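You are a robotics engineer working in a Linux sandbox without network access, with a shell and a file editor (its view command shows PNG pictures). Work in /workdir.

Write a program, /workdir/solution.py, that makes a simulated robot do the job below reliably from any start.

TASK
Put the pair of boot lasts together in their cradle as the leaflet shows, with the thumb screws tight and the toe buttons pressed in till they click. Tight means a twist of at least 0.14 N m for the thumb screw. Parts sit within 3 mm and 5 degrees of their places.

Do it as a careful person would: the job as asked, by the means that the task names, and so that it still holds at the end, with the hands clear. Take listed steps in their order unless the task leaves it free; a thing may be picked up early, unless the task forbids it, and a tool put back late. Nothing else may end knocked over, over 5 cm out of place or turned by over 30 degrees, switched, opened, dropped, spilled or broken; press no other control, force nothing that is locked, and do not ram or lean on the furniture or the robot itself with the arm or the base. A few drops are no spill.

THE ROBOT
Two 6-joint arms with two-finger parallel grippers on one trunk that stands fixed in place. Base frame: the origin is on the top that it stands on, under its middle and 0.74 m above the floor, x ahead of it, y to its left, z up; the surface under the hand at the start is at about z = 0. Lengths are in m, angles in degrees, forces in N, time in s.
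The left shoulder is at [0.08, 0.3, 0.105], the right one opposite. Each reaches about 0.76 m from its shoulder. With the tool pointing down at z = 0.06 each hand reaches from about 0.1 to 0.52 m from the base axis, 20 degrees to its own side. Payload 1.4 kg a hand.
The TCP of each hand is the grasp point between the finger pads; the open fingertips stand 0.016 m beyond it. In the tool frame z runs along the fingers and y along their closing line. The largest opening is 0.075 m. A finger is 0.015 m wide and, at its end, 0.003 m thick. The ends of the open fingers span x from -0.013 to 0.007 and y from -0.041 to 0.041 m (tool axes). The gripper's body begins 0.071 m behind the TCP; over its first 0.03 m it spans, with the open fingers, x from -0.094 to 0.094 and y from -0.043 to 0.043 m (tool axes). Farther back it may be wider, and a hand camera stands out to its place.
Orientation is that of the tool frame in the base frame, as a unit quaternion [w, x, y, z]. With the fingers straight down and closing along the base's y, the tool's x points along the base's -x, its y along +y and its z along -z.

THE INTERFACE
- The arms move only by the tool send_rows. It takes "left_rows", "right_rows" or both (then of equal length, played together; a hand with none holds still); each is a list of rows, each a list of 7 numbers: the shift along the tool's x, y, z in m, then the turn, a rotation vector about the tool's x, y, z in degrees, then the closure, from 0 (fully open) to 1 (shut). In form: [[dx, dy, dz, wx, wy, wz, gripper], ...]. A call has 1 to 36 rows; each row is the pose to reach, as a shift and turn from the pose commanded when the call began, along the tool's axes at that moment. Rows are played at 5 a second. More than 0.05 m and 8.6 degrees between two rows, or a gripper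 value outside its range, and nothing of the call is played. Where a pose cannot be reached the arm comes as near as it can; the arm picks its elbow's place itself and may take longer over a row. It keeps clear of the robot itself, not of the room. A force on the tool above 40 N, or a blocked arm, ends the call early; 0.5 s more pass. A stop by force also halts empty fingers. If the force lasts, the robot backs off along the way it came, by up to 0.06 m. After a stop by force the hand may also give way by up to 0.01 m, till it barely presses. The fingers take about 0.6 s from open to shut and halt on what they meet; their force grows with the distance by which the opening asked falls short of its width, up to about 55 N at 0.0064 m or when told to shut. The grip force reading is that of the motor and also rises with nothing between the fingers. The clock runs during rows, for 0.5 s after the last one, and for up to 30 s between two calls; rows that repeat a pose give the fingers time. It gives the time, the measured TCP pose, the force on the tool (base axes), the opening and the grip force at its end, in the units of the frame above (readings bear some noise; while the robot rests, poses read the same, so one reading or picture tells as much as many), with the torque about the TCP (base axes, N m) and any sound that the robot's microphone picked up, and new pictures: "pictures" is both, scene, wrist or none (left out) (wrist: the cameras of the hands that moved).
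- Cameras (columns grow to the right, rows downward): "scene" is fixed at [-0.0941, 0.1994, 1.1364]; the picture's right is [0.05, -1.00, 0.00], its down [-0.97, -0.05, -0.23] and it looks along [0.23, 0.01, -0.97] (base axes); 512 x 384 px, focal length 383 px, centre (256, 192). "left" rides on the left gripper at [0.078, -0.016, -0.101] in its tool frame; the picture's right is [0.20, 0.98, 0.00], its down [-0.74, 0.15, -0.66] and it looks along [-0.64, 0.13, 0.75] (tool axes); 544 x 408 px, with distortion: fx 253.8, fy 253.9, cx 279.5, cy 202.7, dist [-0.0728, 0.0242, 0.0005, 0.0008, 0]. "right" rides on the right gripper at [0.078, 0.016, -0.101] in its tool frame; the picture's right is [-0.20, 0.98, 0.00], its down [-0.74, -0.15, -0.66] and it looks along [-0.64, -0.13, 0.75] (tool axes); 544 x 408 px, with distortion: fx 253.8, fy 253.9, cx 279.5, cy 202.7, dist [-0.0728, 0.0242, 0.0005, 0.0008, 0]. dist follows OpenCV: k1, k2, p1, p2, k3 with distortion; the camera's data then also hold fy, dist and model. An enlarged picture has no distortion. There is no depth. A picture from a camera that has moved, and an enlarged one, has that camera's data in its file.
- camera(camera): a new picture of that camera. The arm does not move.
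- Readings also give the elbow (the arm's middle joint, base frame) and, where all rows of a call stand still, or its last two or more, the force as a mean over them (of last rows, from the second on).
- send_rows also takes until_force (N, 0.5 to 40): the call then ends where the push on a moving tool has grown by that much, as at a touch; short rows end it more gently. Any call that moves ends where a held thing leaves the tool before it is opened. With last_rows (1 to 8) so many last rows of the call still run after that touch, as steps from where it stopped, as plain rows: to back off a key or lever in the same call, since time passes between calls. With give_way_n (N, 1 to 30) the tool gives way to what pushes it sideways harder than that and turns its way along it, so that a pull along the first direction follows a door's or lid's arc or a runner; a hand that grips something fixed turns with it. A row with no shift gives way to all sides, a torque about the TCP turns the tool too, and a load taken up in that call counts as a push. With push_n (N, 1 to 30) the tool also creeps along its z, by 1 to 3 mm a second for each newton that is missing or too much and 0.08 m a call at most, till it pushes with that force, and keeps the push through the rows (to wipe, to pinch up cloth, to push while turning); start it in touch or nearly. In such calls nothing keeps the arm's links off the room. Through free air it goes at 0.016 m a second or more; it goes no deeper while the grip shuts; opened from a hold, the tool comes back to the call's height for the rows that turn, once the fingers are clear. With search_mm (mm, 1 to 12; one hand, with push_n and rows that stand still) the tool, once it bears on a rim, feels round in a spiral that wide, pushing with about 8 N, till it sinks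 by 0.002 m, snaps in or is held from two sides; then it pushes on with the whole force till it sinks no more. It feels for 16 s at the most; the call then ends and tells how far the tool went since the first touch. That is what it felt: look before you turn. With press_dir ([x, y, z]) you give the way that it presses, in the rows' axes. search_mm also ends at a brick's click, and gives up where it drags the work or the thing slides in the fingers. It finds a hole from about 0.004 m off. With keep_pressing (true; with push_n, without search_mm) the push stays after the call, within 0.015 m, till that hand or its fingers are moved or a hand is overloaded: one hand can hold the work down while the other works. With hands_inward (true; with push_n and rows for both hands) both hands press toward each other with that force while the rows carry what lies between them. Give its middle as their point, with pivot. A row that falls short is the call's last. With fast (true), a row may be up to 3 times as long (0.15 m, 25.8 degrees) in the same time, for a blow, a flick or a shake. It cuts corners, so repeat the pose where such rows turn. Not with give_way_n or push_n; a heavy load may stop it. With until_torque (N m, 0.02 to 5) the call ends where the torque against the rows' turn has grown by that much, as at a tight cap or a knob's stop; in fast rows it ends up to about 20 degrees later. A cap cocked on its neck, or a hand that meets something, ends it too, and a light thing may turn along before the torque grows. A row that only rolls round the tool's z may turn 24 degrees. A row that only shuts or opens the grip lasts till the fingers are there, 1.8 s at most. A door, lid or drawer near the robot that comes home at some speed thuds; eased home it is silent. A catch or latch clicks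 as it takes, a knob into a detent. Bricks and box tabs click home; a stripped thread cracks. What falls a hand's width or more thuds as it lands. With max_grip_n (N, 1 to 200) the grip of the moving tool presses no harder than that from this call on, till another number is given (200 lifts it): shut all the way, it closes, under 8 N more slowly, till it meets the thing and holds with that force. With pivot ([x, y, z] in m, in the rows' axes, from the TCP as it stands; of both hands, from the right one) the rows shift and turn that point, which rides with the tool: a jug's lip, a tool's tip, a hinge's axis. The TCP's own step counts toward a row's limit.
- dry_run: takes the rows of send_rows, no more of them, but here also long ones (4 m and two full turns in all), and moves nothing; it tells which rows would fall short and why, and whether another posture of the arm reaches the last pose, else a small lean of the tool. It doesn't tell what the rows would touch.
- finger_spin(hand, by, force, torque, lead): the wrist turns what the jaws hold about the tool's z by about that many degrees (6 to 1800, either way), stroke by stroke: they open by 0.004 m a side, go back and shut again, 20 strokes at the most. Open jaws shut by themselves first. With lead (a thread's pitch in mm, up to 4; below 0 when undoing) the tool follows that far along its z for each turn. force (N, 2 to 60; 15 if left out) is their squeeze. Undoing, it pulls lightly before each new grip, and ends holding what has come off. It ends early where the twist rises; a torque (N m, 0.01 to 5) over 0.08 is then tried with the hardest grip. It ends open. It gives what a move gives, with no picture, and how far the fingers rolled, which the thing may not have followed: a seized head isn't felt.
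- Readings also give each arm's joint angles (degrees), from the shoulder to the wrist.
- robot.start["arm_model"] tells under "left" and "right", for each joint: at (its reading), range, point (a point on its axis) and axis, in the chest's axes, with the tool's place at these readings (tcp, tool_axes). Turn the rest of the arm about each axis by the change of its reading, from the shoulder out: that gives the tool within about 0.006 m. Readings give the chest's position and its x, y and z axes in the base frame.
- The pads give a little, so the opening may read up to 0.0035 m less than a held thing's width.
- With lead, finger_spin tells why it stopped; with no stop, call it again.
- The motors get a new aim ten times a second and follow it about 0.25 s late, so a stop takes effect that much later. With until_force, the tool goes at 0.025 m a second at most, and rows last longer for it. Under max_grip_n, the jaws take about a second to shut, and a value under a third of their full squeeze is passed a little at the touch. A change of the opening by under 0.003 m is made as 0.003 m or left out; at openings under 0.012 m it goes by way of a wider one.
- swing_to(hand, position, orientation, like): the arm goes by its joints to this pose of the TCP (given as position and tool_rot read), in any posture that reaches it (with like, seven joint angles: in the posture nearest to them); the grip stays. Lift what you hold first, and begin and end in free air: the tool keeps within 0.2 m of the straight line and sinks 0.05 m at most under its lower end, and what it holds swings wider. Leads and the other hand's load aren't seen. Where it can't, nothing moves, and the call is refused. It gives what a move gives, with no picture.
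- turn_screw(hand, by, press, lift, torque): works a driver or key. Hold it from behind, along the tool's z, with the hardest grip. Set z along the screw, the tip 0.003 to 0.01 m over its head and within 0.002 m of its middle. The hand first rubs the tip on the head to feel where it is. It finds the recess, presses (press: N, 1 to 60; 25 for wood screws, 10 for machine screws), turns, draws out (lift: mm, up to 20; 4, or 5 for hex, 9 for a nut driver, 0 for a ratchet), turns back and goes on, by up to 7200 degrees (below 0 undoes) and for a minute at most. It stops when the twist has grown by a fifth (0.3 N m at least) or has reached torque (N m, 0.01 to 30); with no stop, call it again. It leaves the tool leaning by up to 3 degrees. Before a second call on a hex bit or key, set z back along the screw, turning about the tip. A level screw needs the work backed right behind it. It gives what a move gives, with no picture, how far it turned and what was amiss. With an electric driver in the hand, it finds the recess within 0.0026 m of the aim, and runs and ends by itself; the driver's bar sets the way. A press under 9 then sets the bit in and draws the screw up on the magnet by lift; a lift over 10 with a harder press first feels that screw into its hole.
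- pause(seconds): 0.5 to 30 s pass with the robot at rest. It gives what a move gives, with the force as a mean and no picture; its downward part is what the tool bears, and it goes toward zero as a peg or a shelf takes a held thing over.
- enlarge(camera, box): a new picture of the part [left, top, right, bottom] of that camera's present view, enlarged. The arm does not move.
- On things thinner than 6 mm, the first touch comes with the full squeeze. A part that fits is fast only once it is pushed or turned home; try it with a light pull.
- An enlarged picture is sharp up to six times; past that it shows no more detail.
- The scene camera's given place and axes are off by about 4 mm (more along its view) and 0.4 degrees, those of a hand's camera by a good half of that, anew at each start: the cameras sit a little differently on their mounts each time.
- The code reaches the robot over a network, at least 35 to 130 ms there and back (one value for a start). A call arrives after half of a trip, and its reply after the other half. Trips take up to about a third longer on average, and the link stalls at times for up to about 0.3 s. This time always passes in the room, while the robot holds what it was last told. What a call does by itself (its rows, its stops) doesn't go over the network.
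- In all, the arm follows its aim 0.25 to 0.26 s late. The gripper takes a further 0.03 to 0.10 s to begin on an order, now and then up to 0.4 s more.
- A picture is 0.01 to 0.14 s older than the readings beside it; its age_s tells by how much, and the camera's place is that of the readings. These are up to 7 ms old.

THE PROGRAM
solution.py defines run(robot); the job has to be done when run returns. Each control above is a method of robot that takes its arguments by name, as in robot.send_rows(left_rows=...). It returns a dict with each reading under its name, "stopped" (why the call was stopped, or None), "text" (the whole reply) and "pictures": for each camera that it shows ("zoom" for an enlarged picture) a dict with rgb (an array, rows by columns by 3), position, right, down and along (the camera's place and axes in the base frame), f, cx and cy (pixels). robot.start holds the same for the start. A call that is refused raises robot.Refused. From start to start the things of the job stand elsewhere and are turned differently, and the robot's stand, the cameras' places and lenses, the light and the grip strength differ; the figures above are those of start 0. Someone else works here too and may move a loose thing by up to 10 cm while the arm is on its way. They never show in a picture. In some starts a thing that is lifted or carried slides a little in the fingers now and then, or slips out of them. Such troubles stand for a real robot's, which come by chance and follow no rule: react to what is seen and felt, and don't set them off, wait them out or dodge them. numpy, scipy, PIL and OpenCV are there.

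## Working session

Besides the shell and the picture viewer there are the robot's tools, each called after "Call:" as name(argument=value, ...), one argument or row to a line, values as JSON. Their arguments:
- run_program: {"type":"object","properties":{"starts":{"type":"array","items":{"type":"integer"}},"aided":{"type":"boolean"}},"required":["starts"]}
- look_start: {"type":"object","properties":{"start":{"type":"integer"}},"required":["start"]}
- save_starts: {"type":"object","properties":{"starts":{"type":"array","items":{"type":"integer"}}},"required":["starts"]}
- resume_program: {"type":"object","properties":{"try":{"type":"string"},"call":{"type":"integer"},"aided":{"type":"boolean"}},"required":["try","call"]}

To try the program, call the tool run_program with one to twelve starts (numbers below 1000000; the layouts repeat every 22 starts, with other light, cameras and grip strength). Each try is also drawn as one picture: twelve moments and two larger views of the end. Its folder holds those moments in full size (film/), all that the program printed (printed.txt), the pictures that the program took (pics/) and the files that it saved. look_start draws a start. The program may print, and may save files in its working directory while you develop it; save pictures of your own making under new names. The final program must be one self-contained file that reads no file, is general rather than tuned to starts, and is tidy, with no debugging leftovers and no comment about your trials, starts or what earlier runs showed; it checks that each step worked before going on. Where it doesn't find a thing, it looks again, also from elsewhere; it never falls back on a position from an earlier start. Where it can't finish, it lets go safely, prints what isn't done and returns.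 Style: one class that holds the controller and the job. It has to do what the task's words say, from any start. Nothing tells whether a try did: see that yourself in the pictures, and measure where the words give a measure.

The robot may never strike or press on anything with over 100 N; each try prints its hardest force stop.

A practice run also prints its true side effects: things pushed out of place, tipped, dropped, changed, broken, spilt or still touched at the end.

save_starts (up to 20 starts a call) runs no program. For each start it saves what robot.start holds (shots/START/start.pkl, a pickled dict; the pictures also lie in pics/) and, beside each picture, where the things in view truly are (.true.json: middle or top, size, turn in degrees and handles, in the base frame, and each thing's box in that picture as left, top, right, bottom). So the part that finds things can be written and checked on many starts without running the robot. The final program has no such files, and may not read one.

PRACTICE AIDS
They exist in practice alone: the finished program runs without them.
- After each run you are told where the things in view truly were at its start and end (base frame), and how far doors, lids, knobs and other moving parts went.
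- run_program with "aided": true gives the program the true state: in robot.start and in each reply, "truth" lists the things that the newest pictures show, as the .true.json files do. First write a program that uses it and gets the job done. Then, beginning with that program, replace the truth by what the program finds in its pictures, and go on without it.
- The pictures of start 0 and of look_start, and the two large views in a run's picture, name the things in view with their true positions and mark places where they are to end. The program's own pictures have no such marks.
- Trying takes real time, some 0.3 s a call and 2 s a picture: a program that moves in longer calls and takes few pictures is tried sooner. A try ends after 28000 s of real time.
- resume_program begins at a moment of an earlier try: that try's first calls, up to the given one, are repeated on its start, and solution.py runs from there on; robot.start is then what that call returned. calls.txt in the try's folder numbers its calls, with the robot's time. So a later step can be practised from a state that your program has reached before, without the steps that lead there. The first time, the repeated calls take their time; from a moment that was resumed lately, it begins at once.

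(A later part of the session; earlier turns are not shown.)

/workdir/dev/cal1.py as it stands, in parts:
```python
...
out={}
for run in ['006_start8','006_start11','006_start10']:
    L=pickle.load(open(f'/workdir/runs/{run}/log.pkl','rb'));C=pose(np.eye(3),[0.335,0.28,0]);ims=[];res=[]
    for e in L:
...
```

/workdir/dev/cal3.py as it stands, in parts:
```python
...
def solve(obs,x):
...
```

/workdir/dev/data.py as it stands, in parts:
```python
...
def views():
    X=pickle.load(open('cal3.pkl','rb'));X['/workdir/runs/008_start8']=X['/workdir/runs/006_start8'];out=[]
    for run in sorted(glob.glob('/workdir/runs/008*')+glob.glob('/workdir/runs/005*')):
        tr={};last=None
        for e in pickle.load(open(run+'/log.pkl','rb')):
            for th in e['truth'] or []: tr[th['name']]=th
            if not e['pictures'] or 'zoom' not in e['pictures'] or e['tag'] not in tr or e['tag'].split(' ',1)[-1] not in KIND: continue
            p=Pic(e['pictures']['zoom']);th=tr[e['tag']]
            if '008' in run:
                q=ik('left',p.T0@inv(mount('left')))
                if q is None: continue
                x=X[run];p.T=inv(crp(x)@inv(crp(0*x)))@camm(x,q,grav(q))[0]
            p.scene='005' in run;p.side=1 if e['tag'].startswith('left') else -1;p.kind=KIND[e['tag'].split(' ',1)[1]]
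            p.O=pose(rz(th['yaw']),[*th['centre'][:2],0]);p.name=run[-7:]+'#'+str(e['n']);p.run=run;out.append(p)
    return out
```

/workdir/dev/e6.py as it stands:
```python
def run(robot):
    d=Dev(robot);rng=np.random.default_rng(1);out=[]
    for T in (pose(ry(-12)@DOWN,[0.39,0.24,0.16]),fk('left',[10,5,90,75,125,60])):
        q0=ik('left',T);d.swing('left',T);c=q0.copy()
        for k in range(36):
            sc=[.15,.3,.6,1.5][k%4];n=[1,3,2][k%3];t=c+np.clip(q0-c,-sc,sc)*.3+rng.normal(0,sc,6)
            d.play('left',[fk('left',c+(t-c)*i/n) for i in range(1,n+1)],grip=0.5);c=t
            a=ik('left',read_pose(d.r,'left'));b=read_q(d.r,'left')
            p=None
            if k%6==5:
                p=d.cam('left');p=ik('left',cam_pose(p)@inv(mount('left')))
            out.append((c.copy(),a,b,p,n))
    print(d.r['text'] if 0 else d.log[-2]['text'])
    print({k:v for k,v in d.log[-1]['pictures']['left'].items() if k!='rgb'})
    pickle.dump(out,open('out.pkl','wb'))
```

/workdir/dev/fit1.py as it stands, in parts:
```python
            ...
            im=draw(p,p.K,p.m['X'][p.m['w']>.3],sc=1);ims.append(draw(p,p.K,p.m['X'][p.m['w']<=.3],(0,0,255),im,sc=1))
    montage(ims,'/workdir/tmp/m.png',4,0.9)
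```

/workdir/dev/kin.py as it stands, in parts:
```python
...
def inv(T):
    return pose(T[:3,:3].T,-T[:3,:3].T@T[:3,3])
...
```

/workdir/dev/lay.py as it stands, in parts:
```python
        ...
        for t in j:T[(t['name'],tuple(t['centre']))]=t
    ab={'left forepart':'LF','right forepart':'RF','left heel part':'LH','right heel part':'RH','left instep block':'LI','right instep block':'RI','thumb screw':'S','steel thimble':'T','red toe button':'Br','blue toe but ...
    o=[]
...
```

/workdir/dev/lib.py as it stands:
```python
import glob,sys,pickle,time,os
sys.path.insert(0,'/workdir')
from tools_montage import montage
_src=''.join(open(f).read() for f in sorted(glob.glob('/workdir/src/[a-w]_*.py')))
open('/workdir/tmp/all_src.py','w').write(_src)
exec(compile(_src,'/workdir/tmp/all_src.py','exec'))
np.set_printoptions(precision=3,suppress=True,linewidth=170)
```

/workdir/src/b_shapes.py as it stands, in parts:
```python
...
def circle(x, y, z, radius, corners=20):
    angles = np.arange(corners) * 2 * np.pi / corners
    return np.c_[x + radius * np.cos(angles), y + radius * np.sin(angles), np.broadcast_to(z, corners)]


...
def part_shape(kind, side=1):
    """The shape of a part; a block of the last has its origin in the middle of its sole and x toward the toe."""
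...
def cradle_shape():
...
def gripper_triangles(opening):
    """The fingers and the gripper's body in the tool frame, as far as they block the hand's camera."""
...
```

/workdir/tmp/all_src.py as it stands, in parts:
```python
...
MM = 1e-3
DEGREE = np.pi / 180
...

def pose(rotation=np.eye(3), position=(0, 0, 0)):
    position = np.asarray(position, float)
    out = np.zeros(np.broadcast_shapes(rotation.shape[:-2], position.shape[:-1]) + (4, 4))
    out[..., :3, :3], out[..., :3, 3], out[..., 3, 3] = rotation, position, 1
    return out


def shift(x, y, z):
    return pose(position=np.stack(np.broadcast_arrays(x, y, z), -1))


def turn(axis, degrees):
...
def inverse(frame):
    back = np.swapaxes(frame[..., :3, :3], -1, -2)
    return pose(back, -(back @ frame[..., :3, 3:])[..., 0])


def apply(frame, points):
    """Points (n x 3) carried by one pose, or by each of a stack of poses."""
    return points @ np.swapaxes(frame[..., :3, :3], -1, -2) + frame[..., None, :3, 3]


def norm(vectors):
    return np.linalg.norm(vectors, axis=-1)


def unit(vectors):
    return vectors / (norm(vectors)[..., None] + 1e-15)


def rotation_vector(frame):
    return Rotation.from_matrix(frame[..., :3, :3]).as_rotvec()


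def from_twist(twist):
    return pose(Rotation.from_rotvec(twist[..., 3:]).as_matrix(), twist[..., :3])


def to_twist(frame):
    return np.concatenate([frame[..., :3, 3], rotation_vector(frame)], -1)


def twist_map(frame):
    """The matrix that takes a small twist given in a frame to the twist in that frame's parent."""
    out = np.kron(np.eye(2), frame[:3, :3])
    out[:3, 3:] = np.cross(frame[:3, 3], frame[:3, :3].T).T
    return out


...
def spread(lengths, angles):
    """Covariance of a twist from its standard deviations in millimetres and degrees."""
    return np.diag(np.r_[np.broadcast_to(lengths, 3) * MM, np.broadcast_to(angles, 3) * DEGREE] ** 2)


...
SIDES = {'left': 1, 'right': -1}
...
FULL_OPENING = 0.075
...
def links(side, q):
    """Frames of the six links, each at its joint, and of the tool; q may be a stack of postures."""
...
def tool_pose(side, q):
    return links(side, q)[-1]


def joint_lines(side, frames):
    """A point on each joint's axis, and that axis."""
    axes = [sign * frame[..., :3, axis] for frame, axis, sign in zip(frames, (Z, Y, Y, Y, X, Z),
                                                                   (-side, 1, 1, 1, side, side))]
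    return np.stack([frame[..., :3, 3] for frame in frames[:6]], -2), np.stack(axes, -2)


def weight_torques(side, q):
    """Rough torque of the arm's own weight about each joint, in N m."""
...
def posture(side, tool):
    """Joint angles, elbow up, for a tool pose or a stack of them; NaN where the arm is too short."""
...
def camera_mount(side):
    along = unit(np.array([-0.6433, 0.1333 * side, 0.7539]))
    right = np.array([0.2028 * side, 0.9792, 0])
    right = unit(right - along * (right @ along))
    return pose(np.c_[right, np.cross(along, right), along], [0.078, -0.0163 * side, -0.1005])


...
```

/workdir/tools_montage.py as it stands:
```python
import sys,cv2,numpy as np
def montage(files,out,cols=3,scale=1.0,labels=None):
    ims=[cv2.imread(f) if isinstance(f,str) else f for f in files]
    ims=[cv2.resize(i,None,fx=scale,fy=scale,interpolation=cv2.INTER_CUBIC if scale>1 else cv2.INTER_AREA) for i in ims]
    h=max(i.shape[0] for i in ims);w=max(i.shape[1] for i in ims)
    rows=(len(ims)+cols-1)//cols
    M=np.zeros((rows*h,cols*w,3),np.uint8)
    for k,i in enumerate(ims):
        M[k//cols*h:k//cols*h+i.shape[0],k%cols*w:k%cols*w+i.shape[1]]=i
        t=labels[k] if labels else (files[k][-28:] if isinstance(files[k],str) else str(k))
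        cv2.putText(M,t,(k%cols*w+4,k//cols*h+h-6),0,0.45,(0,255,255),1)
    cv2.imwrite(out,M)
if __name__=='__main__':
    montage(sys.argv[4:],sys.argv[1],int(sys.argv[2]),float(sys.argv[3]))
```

```bash
cd /workdir/src; cat > c_vision.py <<'E'


# ----------------------------------------------------------------------------------------------------- vision

def make_view(picture):
    """An undistorted picture with its edge features and its reported camera pose."""
    rgb = picture['rgb']
    centre = np.array([picture['cx'], picture['cy']]) - 0.5
    if 'dist' in picture:
        bent, straight = (np.array([[picture['f'], 0, centre[0]], [0, fy, centre[1]], [0, 0, 1]])
                          for fy in (picture['fy'], picture['f']))
        maps = cv2.initUndistortRectifyMap(bent, np.array(picture['dist'], float), None, straight,
                                           rgb.shape[1::-1], cv2.CV_32FC1)
        rgb = cv2.remap(rgb, *maps, cv2.INTER_CUBIC, borderMode=cv2.BORDER_REPLICATE)
    axes = Rotation.from_matrix(np.c_[picture['right'], picture['down'], picture['along']]).as_matrix()
    return Record(rgb=cv2.GaussianBlur(rgb, (0, 0), 0.7), focal=picture['f'], centre=centre, tints={},
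                  size=np.array(rgb.shape[1::-1]), reported=pose(axes, picture['position']))


def project(view, points):
    """Pixels of points in the camera's frame; those behind the camera fall far outside."""
    depth = points[..., 2:]
    return np.where(depth > 0.02, view.focal * points[..., :2] / np.maximum(depth, 0.02) + view.centre, -1e4)


def in_picture(view, pixels, border=3):
    return np.all((pixels >= border) & (pixels < view.size - 1 - border), -1)


def sample(image, pixels):
    """Image values at pixels (rows x columns x 2)."""
    return cv2.remap(image, pixels.astype(np.float32), None, cv2.INTER_LINEAR, borderMode=cv2.BORDER_REPLICATE)


def ramp(values, zero, one):
    return np.clip((values - zero) / (one - zero), 0, 1)


def chroma(view):
    """Logarithms of red over green and blue over green, which depend little on shade."""
    logs = np.log(view.rgb.astype(np.float32) + 8)
    return logs[..., 0] - logs[..., 1], logs[..., 2] - logs[..., 1]


def tint(view, name):
    """How well each pixel fits a material's colour, from 0 to 1."""
    if name not in view.tints:
        red, blue = chroma(view)
        rules = {'green': lambda: ramp(red, 0, -0.12) * ramp(blue, -0.2, -0.45),
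                 'brown': lambda: ramp(red, 0.14, 0.24) * ramp(red, 0.75, 0.6) * ramp(blue, -0.8, -0.6),
                 'red': lambda: ramp(red, 0.45, 0.75) * ramp(blue, -0.5, -0.3),
                 'blue': lambda: ramp(blue - red, 0.4, 0.7),
                 'brass': lambda: ramp(blue, -0.55, -0.85) * ramp(red, 0, 0.1) * ramp(red, 0.7, 0.55),
                 'steel': lambda: np.ones_like(red)}
        view.tints[name] = np.round(255 * rules[name]()).astype(np.uint8)
    return view.tints[name]


def hidden(points, triangles, slack=1.2 * MM):
    """Which points the triangles hide; both are in the camera's frame."""
    normals = np.cross(triangles[:, 1] - triangles[:, 0], triangles[:, 2] - triangles[:, 0])
    offsets = np.sum(normals * triangles[:, 0], 1)
    facing = offsets < -1e-12
    triangles, normals, offsets = triangles[facing], normals[facing], offsets[facing]
    rays = unit(points).astype(np.float32)
    within = np.ones((len(points), len(triangles)), bool)
    for corner in range(3):
        within &= rays @ unit(np.cross(triangles[:, corner], triangles[:, corner - 2])).T.astype(np.float32) < 1e-5
    ray, face = np.nonzero(within)
    distance = offsets[face] / np.minimum(np.sum(rays[ray] * normals[face], 1), -1e-20)
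    out = np.zeros(len(points), bool)
    out[ray[distance < norm(points[ray]) - slack]] = True
    return out


def cradle_edges(shape, eye, focal):
    """The cradle's rims, and the feet of those walls that show wide enough."""
    to_eye = eye - shape.upper[:, 0]
    ahead = np.sum(shape.outward * to_eye, 1)
    width = focal * ahead * (shape.upper[:, 0, 2] - shape.lower[:, 0, 2]) / norm(to_eye) ** 2
    outer = np.arange(len(width)) < 4
    return np.r_[shape.upper[(width < 0) | (width > 3)], shape.lower[(width > 3) | (outer & (width >= 0))]]


def outline(view, thing, place, blockers):
    """Points on the edges that a thing shows at this place in the camera's frame, and the edges' directions."""
    shape, eye = thing.shape, inverse(place)[:3, 3]
    if thing.kind == 'cradle':
        edges = cradle_edges(shape, eye, view.focal)
        lift = np.zeros((len(edges), 3))
    else:
        facing = np.sum(shape.between * (eye - shape.smooth.mean(1))[:, None], -1) > 0
        rim = facing[:, 0] != facing[:, 1]
        edges = np.r_[shape.sharp, shape.smooth[rim]]
        lift = np.r_[np.zeros((len(shape.sharp), 3)), shape.between[rim].sum(1) * 0.1 * MM]
    ends = apply(place, edges)
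    lengths = np.minimum(view.focal * norm(np.cross(unit(ends[:, 0]), unit(ends[:, 1]))), 1000)
    total = np.cumsum(lengths)
    marks = np.arange(0.5, total[-1], np.clip(total[-1] / 700, 2, 7))
    edge = np.searchsorted(total, marks)
    directions = edges[edge, 1] - edges[edge, 0]
    points = edges[edge, 1] - directions * ((total[edge] - marks) / lengths[edge])[:, None]
    seen = apply(place, points + lift[edge])
    shown = in_picture(view, project(view, seen))
    shown[shown] = ~hidden(seen[shown], np.r_[apply(place, shape.triangles), blockers])
    return points[shown], unit(directions[shown])


def edge_geometry(view, place, points, directions):
    """Pixels of edge points, the edges' normals in the picture, and how a twist moves the edges along them."""
    seen = apply(place, points)
    pixels = project(view, seen)
    normals = unit(project(view, seen + 1e-4 * directions @ place[:3, :3].T) - pixels)[:, ::-1] * [1, -1]
    slopes = view.focal / seen[:, 2:] * np.c_[normals, -np.sum(normals * seen[:, :2], 1) / seen[:, 2]]
    return pixels, normals, np.c_[slopes, np.cross(seen, slopes)]


def edge_strength(view, thing, points, pixels, normals, reach):
    """Contrast along each normal, and how far the thing's colour borders on it."""
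    across = pixels[:, None] + np.arange(-reach - 2, reach + 3)[:, None] * normals[:, None]
    along = normals[:, None, ::-1] * [1, -1]
    red, green, blue = np.moveaxis(sum(sample(view.rgb, across + k * along) / 3.0 for k in (-1.3, 0, 1.3)), -1, 0)
    features = np.stack([(red + green + blue) / 3, 2 * (green - red), 1.2 * (green - blue)], -1)
    light = cv2.blur(features[..., 0], (9, 1))[:, 2:-2] + 15
    colour = sample(tint(view, thing.colour), across) / 255
    colour = np.maximum(colour[:, :-4], colour[:, 4:])
    if thing.kind == 'screw':
        colour[points[:, 2] < -6.5 * MM] = 1
    return norm(features[:, 3:-1] - features[:, 1:-3]) / light, 0.25 + 0.75 * colour


DRAWS = np.r_[np.zeros((1, 6)), np.random.default_rng(0).normal(size=(1200, 6))]
FEWEST_EDGE_POINTS = 16


def search_edges(view, thing, place, doubt, blockers):
    """The place within the doubt that puts most of the outline on edges, found from coarse to fine."""
    limit = np.inf
    for _ in range(5):
        points, directions = outline(view, thing, place, blockers)
        if len(points) < FEWEST_EDGE_POINTS:
            break
        step = 1 + len(points) // 220
        points, directions = points[::step], directions[::step]
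        pixels, normals, motion = edge_geometry(view, place, points, directions)
        narrowed = np.linalg.inv(np.linalg.inv(doubt) + motion.T @ motion / len(points) / limit ** 2)
        twists = DRAWS @ np.linalg.cholesky((narrowed + narrowed.T) / 2).T
        offsets = motion @ twists.T
        scatter = offsets.std()
        if scatter < 1:
            break
        reach = int(min(3 * scatter + 3, 90))
        contrast, colour = edge_strength(view, thing, points, pixels, normals, reach)
        scores = (np.minimum(contrast / 0.2, 1) * colour).astype(np.float32)
        scores = cv2.dilate(scores, np.ones((1, 1 + 2 * int(scatter / 6)), np.uint8))
        scores = cv2.GaussianBlur(scores, (0, 1), max(0.7, scatter / 6))
        scores -= scores.mean(1, keepdims=True)
        scores[:, [0, -1]] = 0
        columns = np.clip(np.round(offsets).astype(int) + reach, 0, 2 * reach)
        place = from_twist(twists[np.take_along_axis(scores, columns, 1).sum(0).argmax()]) @ place
        limit = scatter / 4.5
    return place


def fit_edges(view, thing, expected, doubt, blockers):
    """Fit a thing's outline to the picture, near the place expected in the camera's frame.

    Gives the place, what the edges tell about a twist of it (information and pull), and the share that matched.
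    """
    place = search_edges(view, thing, expected, doubt, blockers)
    prior = np.linalg.inv(doubt)
    for widening in (2.5, 1.4, 1):
        points, directions = outline(view, thing, place, blockers)
        if len(points) < FEWEST_EDGE_POINTS:
            return None
        pixels, normals, motion = edge_geometry(view, place, points, directions)
        tolerance = max(0.8, 0.3 * MM * view.focal / np.median(apply(place, points)[:, 2]))
        reach = int(2 * tolerance * widening + 2)
        contrast, colour = edge_strength(view, thing, points, pixels, normals, reach)
        before, middle, after = contrast[:, :-2], contrast[:, 1:-1], contrast[:, 2:]
        steps = np.arange(1 - reach, reach)
        worth = (middle >= before) * (middle > after) * ramp(middle, 0.02, 0.11) * colour[:, 1:-1]
        best = np.arange(len(points)), np.argmax(worth * middle ** 0.3 * np.exp(-2 * (steps / reach) ** 2), 1)
        fraction = np.clip((before - after)[best] / np.minimum(2 * (before - 2 * middle + after)[best], -1e-6), -1, 1)
        targets = pixels + (steps[best[1]] + fraction)[:, None] * normals
        for _ in range(4):
            pixels, _, motion = edge_geometry(view, place, points, directions)
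            errors = np.sum((targets - pixels) * normals, 1)
            matched = worth[best] / (1 + (errors / (1.5 * tolerance * widening)) ** 2) ** 2
            weighted = motion.T * matched / (2.5 * tolerance ** 2)
            information, pull = weighted @ motion, weighted @ errors
            twist = np.linalg.solve(information + prior, pull + prior @ to_twist(expected @ inverse(place)))
            place, pull = from_twist(twist) @ place, pull - information @ twist
    return Record(place=place, information=information, pull=pull, share=matched.mean(), count=len(points),
                  points=points, matched=matched)
E
cat > d_state.py <<'E'


# ------------------------------------------------------------------------------------------------- the robot's job

COLOURS = {'cradle': 'brown', 'heel': 'green', 'fore': 'green', 'instep': 'green', 'screw': 'brass',
           'thimble': 'steel'}

# What is unknown of an arm, with standard deviations: for each joint its offset, its give under one N m, its play
# and a part that drifts as the arm moves; then the seat of the camera.
OFFSET, GIVE, PLAY, DRIFT, SEAT = (slice(6 * i, 6 * i + 6) for i in range(5))
DRIFT_SIZE = np.array([0.1, 0.1, 0.12, 0.15, 0.15, 0.15])
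ARM_DOUBT = np.r_[[2.5] * 6, 0.01, 0.1, 0.1, 0.6, 0.6, 0.01, [0.12] * 6, DRIFT_SIZE, [2 * MM] * 3, [0.25 * DEGREE] * 3]


class LastAssembler:
    """Drives the two arms and puts the lasts together."""

    def __init__(self, robot):
        self.robot = robot
        self.random = np.random.default_rng(0)
        self.doubt = np.zeros((0, 0))
        self.scene = Record(name='scene', errors=np.zeros(6), slot=self.new_slot(np.diag(spread((4, 4, 7), 0.4))))
        self.arms = [Record(name=name, side=side, errors=np.zeros(30), slot=self.new_slot(ARM_DOUBT ** 2),
                            q=None, sense=np.zeros(6), command=None, sag=np.zeros(6), grip=0.0, opening=FULL_OPENING,
                            held=None) for name, side in SIDES.items()]
        self.cradle = self.new_thing('cradle', 'cradle', 0)
        self.parts = [self.new_thing(f'{name} {kind}', kind, side) for kind in
                      ('fore', 'heel', 'instep', 'screw', 'thimble', 'button') for name, side in SIDES.items()]
        self.note(robot.start)

    def new_slot(self, variances):
        """Room in the filter for some more unknowns."""
        size = len(self.doubt)
        self.doubt = np.diag(np.r_[np.diag(self.doubt), variances])
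        return np.arange(size, len(self.doubt))

    def new_thing(self, name, kind, side):
        return Record(name=name, kind=kind, side=side, pose=None, holder=None, seated=False,
                      shape=cradle_shape() if kind == 'cradle' else part_shape(kind, side),
                      colour=COLOURS.get(kind, 'red' if side > 0 else 'blue'), slot=self.new_slot(np.ones(6)))

    # ------------------------------------------------------------------------------- what is where

    def known(self):
        return [thing for thing in [self.cradle] + self.parts if thing.pose is not None]

    def world_pose(self, thing):
        return thing.pose if thing.holder is None else self.tool(thing.holder) @ thing.pose

    def misreading(self, arm, q, sense):
        """By how much the joints truly stand off their readings."""
        errors = arm.errors
        return errors[OFFSET] + errors[GIVE] * weight_torques(arm.side, q) + errors[PLAY] * sense + errors[DRIFT]

    def true_posture(self, arm):
        return arm.q + self.misreading(arm, arm.q, arm.sense)

    def tool(self, arm):
        return tool_pose(arm.side, self.true_posture(arm))

    def mount(self, arm):
        return camera_mount(arm.side) @ from_twist(arm.errors[SEAT])

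    def note(self, reply):
        """Take in the readings of a reply; the drifting errors are forgotten as the arms move."""
        for arm in self.arms:
            q = np.delete(np.array(reply[f'{arm.name}_joint angles'], float), 2)
            arm.opening = max(0.0, reply[f'{arm.name}_opening'])
            if arm.q is not None and np.abs(q - arm.q).max() > 0.05:
                moved = q - arm.q
                arm.sense = np.clip(arm.sense + 4 * moved, -1, 1)
                kept = np.exp(-0.1 - norm(moved) / 30 - np.abs(moved) / 15)
                slot = arm.slot[DRIFT]
                arm.errors[DRIFT] *= kept
                self.doubt[slot] *= kept[:, None]
                self.doubt[:, slot] *= kept
                self.doubt[slot, slot] += (1 - kept ** 2) * DRIFT_SIZE ** 2
            arm.q = q
        return reply

    def put(self, thing, place, lengths, angles, holder=None):
        """Start a thing's estimate anew; its doubts are in millimetres and degrees along its parent's axes."""
        thing.pose, thing.holder = place, holder
        self.doubt[thing.slot] = 0
        self.doubt[:, thing.slot] = 0
        self.loosen(thing, lengths, angles)

    def loosen(self, thing, lengths, angles):
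        axes = twist_map(pose(thing.pose[:3, :3].T))
        self.doubt[np.ix_(thing.slot, thing.slot)] += axes @ spread(lengths, angles) @ axes.T

    def view_of(self, source, picture):
        view = make_view(picture)
        view.source, view.gripper = source, np.zeros((0, 3, 3))
        if source is not self.scene:
            view.q = posture(source.side, view.reported @ inverse(camera_mount(source.side)))
            view.q = view.q if np.abs(view.q - source.q).max() < 0.6 else source.q
            view.sense, source.q = source.sense, view.q
            view.gripper = apply(inverse(self.mount(source)), gripper_triangles(source.opening))
        view.camera = self.camera_of(view)[0]
        return view

    def camera_of(self, view):
        """Where the camera truly was, and how the filter's unknowns twist it in its own frame."""
        source, effect = view.source, np.zeros((6, len(self.doubt)))
        effect[:, source.slot[-6:]] = np.eye(6)
        if source is self.scene:
            return view.reported @ from_twist(source.errors), effect
        frames = links(source.side, view.q + self.misreading(source, view.q, view.sense))
        camera = frames[-1] @ self.mount(source)
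        points, axes = joint_lines(source.side, frames)
        joints = twist_map(inverse(camera)) @ np.c_[np.cross(points, axes), axes].T * DEGREE
        for block, factor in ((OFFSET, 1), (GIVE, weight_torques(source.side, view.q)), (PLAY, view.sense), (DRIFT, 1)):
            effect[:, source.slot[block]] = joints * factor
        return camera, effect

    def expect(self, view, thing):
        """A thing's place in the camera's frame, and how the filter's unknowns twist it."""
        camera, effect = self.camera_of(view)
        if thing.holder is view.source:
            place = inverse(self.mount(thing.holder)) @ thing.pose
            effect[:, thing.holder.slot[:-6]] = 0
        else:
            place = inverse(camera) @ self.world_pose(thing)
        effect[:, thing.slot] = -twist_map(place)
        return place, -effect

    def blockers(self, view, thing, place):
        """Triangles, in the camera's frame, of whatever may stand between the camera and a thing."""
        toward, extent = place[:3, 3], norm(thing.shape.sparse).max()
        triangles = [view.gripper]
        for other in self.known():
            if other is not thing and other is not self.cradle:
                there = inverse(view.camera) @ self.world_pose(other)
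                nearest = toward * np.clip(there[:3, 3] @ toward / (toward @ toward), 0, 1)
                if norm(there[:3, 3] - nearest) < extent + norm(other.shape.sparse).max():
                    triangles.append(apply(there, other.shape.triangles))
        return np.concatenate(triangles)

    def absorb(self, view, thing, fit):
        """Kalman update from a fitted outline, iterated because the first corrections are large."""
        own = twist_map(fit.place)
        softening = np.linalg.inv(np.eye(6) + fit.information @ own @ spread(0.12, 0.08) @ own.T)
        information, pull = softening @ fit.information, softening @ fit.pull
        done = np.zeros(len(self.doubt))
        for _ in range(3):
            place, effect = self.expect(view, thing)
            cross = self.doubt @ effect.T
            gain = cross @ np.linalg.inv(np.eye(6) + information @ effect @ cross)
            step = gain @ (information @ (to_twist(fit.place @ inverse(place)) + effect @ done) + pull) - done
            done += step
            for source in self.arms + [self.scene]:
                source.errors += step[source.slot]
            for other in self.known():
                other.pose = other.pose @ from_twist(step[other.slot])
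            if np.abs(step).max() < 0.2:
                break
        self.doubt -= gain @ information @ cross.T
        self.doubt = (self.doubt + self.doubt.T) / 2
        view.camera = self.camera_of(view)[0]

    def measure(self, view, thing, lengths=0.5, angles=0.4):
        """Fit a thing in a view, allowing that much beyond the filter's doubt; None if too little of it shows."""
        place, effect = self.expect(view, thing)
        if not in_picture(view, project(view, apply(place, thing.shape.sparse))).any():
            return None
        own = twist_map(place)
        doubt = 1.5 * effect @ self.doubt @ effect.T + own @ spread(lengths, angles) @ own.T
        return fit_edges(view, thing, place, doubt, self.blockers(view, thing, place))
E
cd ../dev; cat >> lib.py <<'E'
class Fake:
    def __init__(s,st): s.start=st
def show(view,fits,sc=1.5,gamma=.8):
    im=cv2.resize((255*(view.rgb[...,::-1]/255.)**gamma).astype(np.uint8),None,fx=sc,fy=sc,interpolation=cv2.INTER_CUBIC)
    for f in fits:
        if f is None:continue
        U=(project(view,apply(f.place,f.points))+.5)*sc-.5
        for u,m in zip(U,f.matched):
            if abs(u).max()<3000:cv2.circle(im,tuple(np.round(u*16).astype(int).tolist()),12,(0,255,255) if m>.4 else (0,0,255),-1,cv2.LINE_AA,4)
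        cv2.putText(im,'%.2f'%f.share,tuple(np.median(U,0).astype(int).tolist()),0,.5,(255,0,255),2)
    return im
KINDS={'forepart':'fore','heel part':'heel','instep block':'instep'}
def truth_pose(J,th):
    "-> thing,pose for green parts"
    n=th['name'].split(' ',1)
    if n[-1] not in KINDS:return None,None
    t=[p for p in J.parts if p.name==n[0]+' '+KINDS[n[1]]][0];P=t.shape.points;c=(P.min(0)+P.max(0))/2
    return t,shift(*th['centre'])@turn(Z,th['yaw'])@shift(*-c)
E
rm -f ../tmp/m.png; cat > t.py <<'E'
from lib import *
ims=[]
for run in('006_start8','006_start10','006_start11'):
    L=pickle.load(open(f'/workdir/runs/{run}/log.pkl','rb'));J=LastAssembler(Fake(L[0]['state']));a=J.arms[0]
    J.put(J.cradle,shift(.335,.28,0),(3,3,.2),(.05,.05,1));out=[];t=time.time()
    for e in L:
        J.note(e['state'])
        if e['tag']!='cal' or not e['pictures']:continue
        v=J.view_of(a,e['pictures']['left']);f=J.measure(v,J.cradle)
        if f is None:continue
        p0=J.expect(v,J.cradle)[0];tcp=inverse(J.mount(a))[:3,3]
        d=f.place@inverse(p0);out.append([f.share,f.count,*(apply(d,tcp[None])[0]-tcp)*1e3,*rotation_vector(d)/DEGREE])
        if f.share>.4:J.absorb(v,J.cradle,f)
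        if len(out) in(1,2,12):ims.append(show(v,[f],1.15))
    out=np.array(out);print(run,(time.time()-t)/len(out));print(out[:5].round(2));print(np.sort(out[:,0])[:8].round(2),np.median(out[:,0]),np.sqrt((out[12:,2:]**2).mean(0)))
    print(a.errors.reshape(5,6).round(3),J.cradle.pose[:3,3]);print(np.sqrt(np.diag(J.doubt))[a.slot].reshape(5,6)*np.r_[1,1,1,1,1e3][:,None])
montage(ims,'/workdir/tmp/m.png',3,1)
E
export OMP_NUM_THREADS=1 OPENBLAS_NUM_THREADS=1; python3 t.py
```

```text
006_start8 0.020505984624226887
[[  0.69 332.     0.55   5.8   -1.8   -3.57   0.98  -4.22]
 [  0.28 372.     1.69   4.41   6.47  -0.11   0.87   0.58]
 [  0.61 520.    -1.25  -2.88   2.78  -0.01  -0.09  -0.45]
 [  0.41 276.    -3.43   5.85   0.27   0.38   0.3    0.3 ]
 [  0.67 457.     2.06  -1.56  -1.56  -0.05  -0.45   0.13]]
[0.28 0.3  0.32 0.35 0.36 0.38 0.41 0.41] 0.5650044347925515 [0.999 0.536 0.458 0.196 0.176 0.136]
[[ 0.943  0.227 -0.043  3.733  1.749 -3.291]
 [ 0.    -0.019  0.088  0.552 -0.423 -0.   ]
 [-0.129 -0.014  0.009  0.033 -0.057 -0.031]
 [ 0.029 -0.05  -0.059 -0.103 -0.062 -0.07 ]
 [-0.001 -0.002  0.002 -0.003 -0.001  0.001]] [0.318 0.282 0.   ]
[[0.524 0.2   0.466 0.143 0.055 0.261]
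 [0.01  0.026 0.079 0.126 0.341 0.01 ]
 [0.026 0.031 0.029 0.029 0.033 0.033]
 [0.072 0.076 0.083 0.081 0.073 0.109]
 [0.546 0.411 0.428 0.708 2.818 3.198]]
006_start10 0.02051711082458496
[[  0.81 482.    -3.11  -0.7    0.57  -0.68   0.96  -0.25]
 [  0.77 360.    -3.62  -1.14  -2.95   0.95   1.43  -0.76]
 [  0.8  333.     3.05  -0.91   0.17   0.55  -0.53  -0.03]
 [  0.6  351.    -2.17  -2.7    1.45   0.1    0.36  -0.06]
 [  0.57 384.     0.88  -0.18   0.16   0.04  -0.1    0.08]]
[0.5  0.53 0.55 0.57 0.57 0.59 0.6  0.6 ] 0.7169662672455086 [0.552 0.541 0.447 0.145 0.154 0.107]
[[ 0.243 -0.274  0.073 -1.303 -0.045 -1.817]
 [ 0.     0.012 -0.015  0.492 -0.409  0.   ]
 [-0.092  0.005  0.026  0.006 -0.002  0.001]
 [ 0.1   -0.013 -0.048 -0.043 -0.139 -0.071]
 [ 0.001  0.     0.002 -0.002  0.001  0.   ]] [0.341 0.28  0.   ]
[[0.51  0.153 0.474 0.135 0.05  0.255]
 [0.01  0.019 0.084 0.116 0.278 0.01 ]
 [0.025 0.032 0.028 0.026 0.032 0.03 ]
 [0.083 0.087 0.089 0.085 0.081 0.111]
 [0.532 0.372 0.387 0.632 2.799 3.191]]
006_start11 0.02050641377766927
[[  0.78 463.     5.48  -2.78   2.45   0.08  -0.13   3.33]
 [  0.83 354.    -2.76   0.68  -0.86   0.07   0.51  -0.39]
 [  0.8  344.     8.5   -0.13   1.11   0.15  -0.3   -0.2 ]
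 [  0.64 345.    -1.51  -1.5    0.76   0.1    0.42  -0.09]
 [  0.69 379.     0.3    0.1    0.16  -0.04  -0.12  -0.08]]
[0.61 0.64 0.65 0.66 0.67 0.68 0.69 0.69] 0.763915178329669 [0.497 0.456 0.39  0.155 0.155 0.108]
[[ 0.681 -0.237 -0.075 -1.655  1.519  1.625]
 [ 0.     0.013 -0.001  0.421 -0.366  0.   ]
 [-0.09   0.002  0.018 -0.     0.02  -0.003]
 [ 0.029 -0.006 -0.023 -0.029 -0.016 -0.035]
 [-0.002  0.001  0.     0.002 -0.001 -0.   ]] [0.342 0.28  0.   ]
[[0.508 0.149 0.473 0.133 0.05  0.255]
 [0.01  0.018 0.084 0.116 0.277 0.01 ]
 [0.024 0.031 0.027 0.026 0.032 0.03 ]
 [0.083 0.086 0.089 0.083 0.081 0.109]
 [0.533 0.363 0.385 0.626 2.788 3.198]]
```

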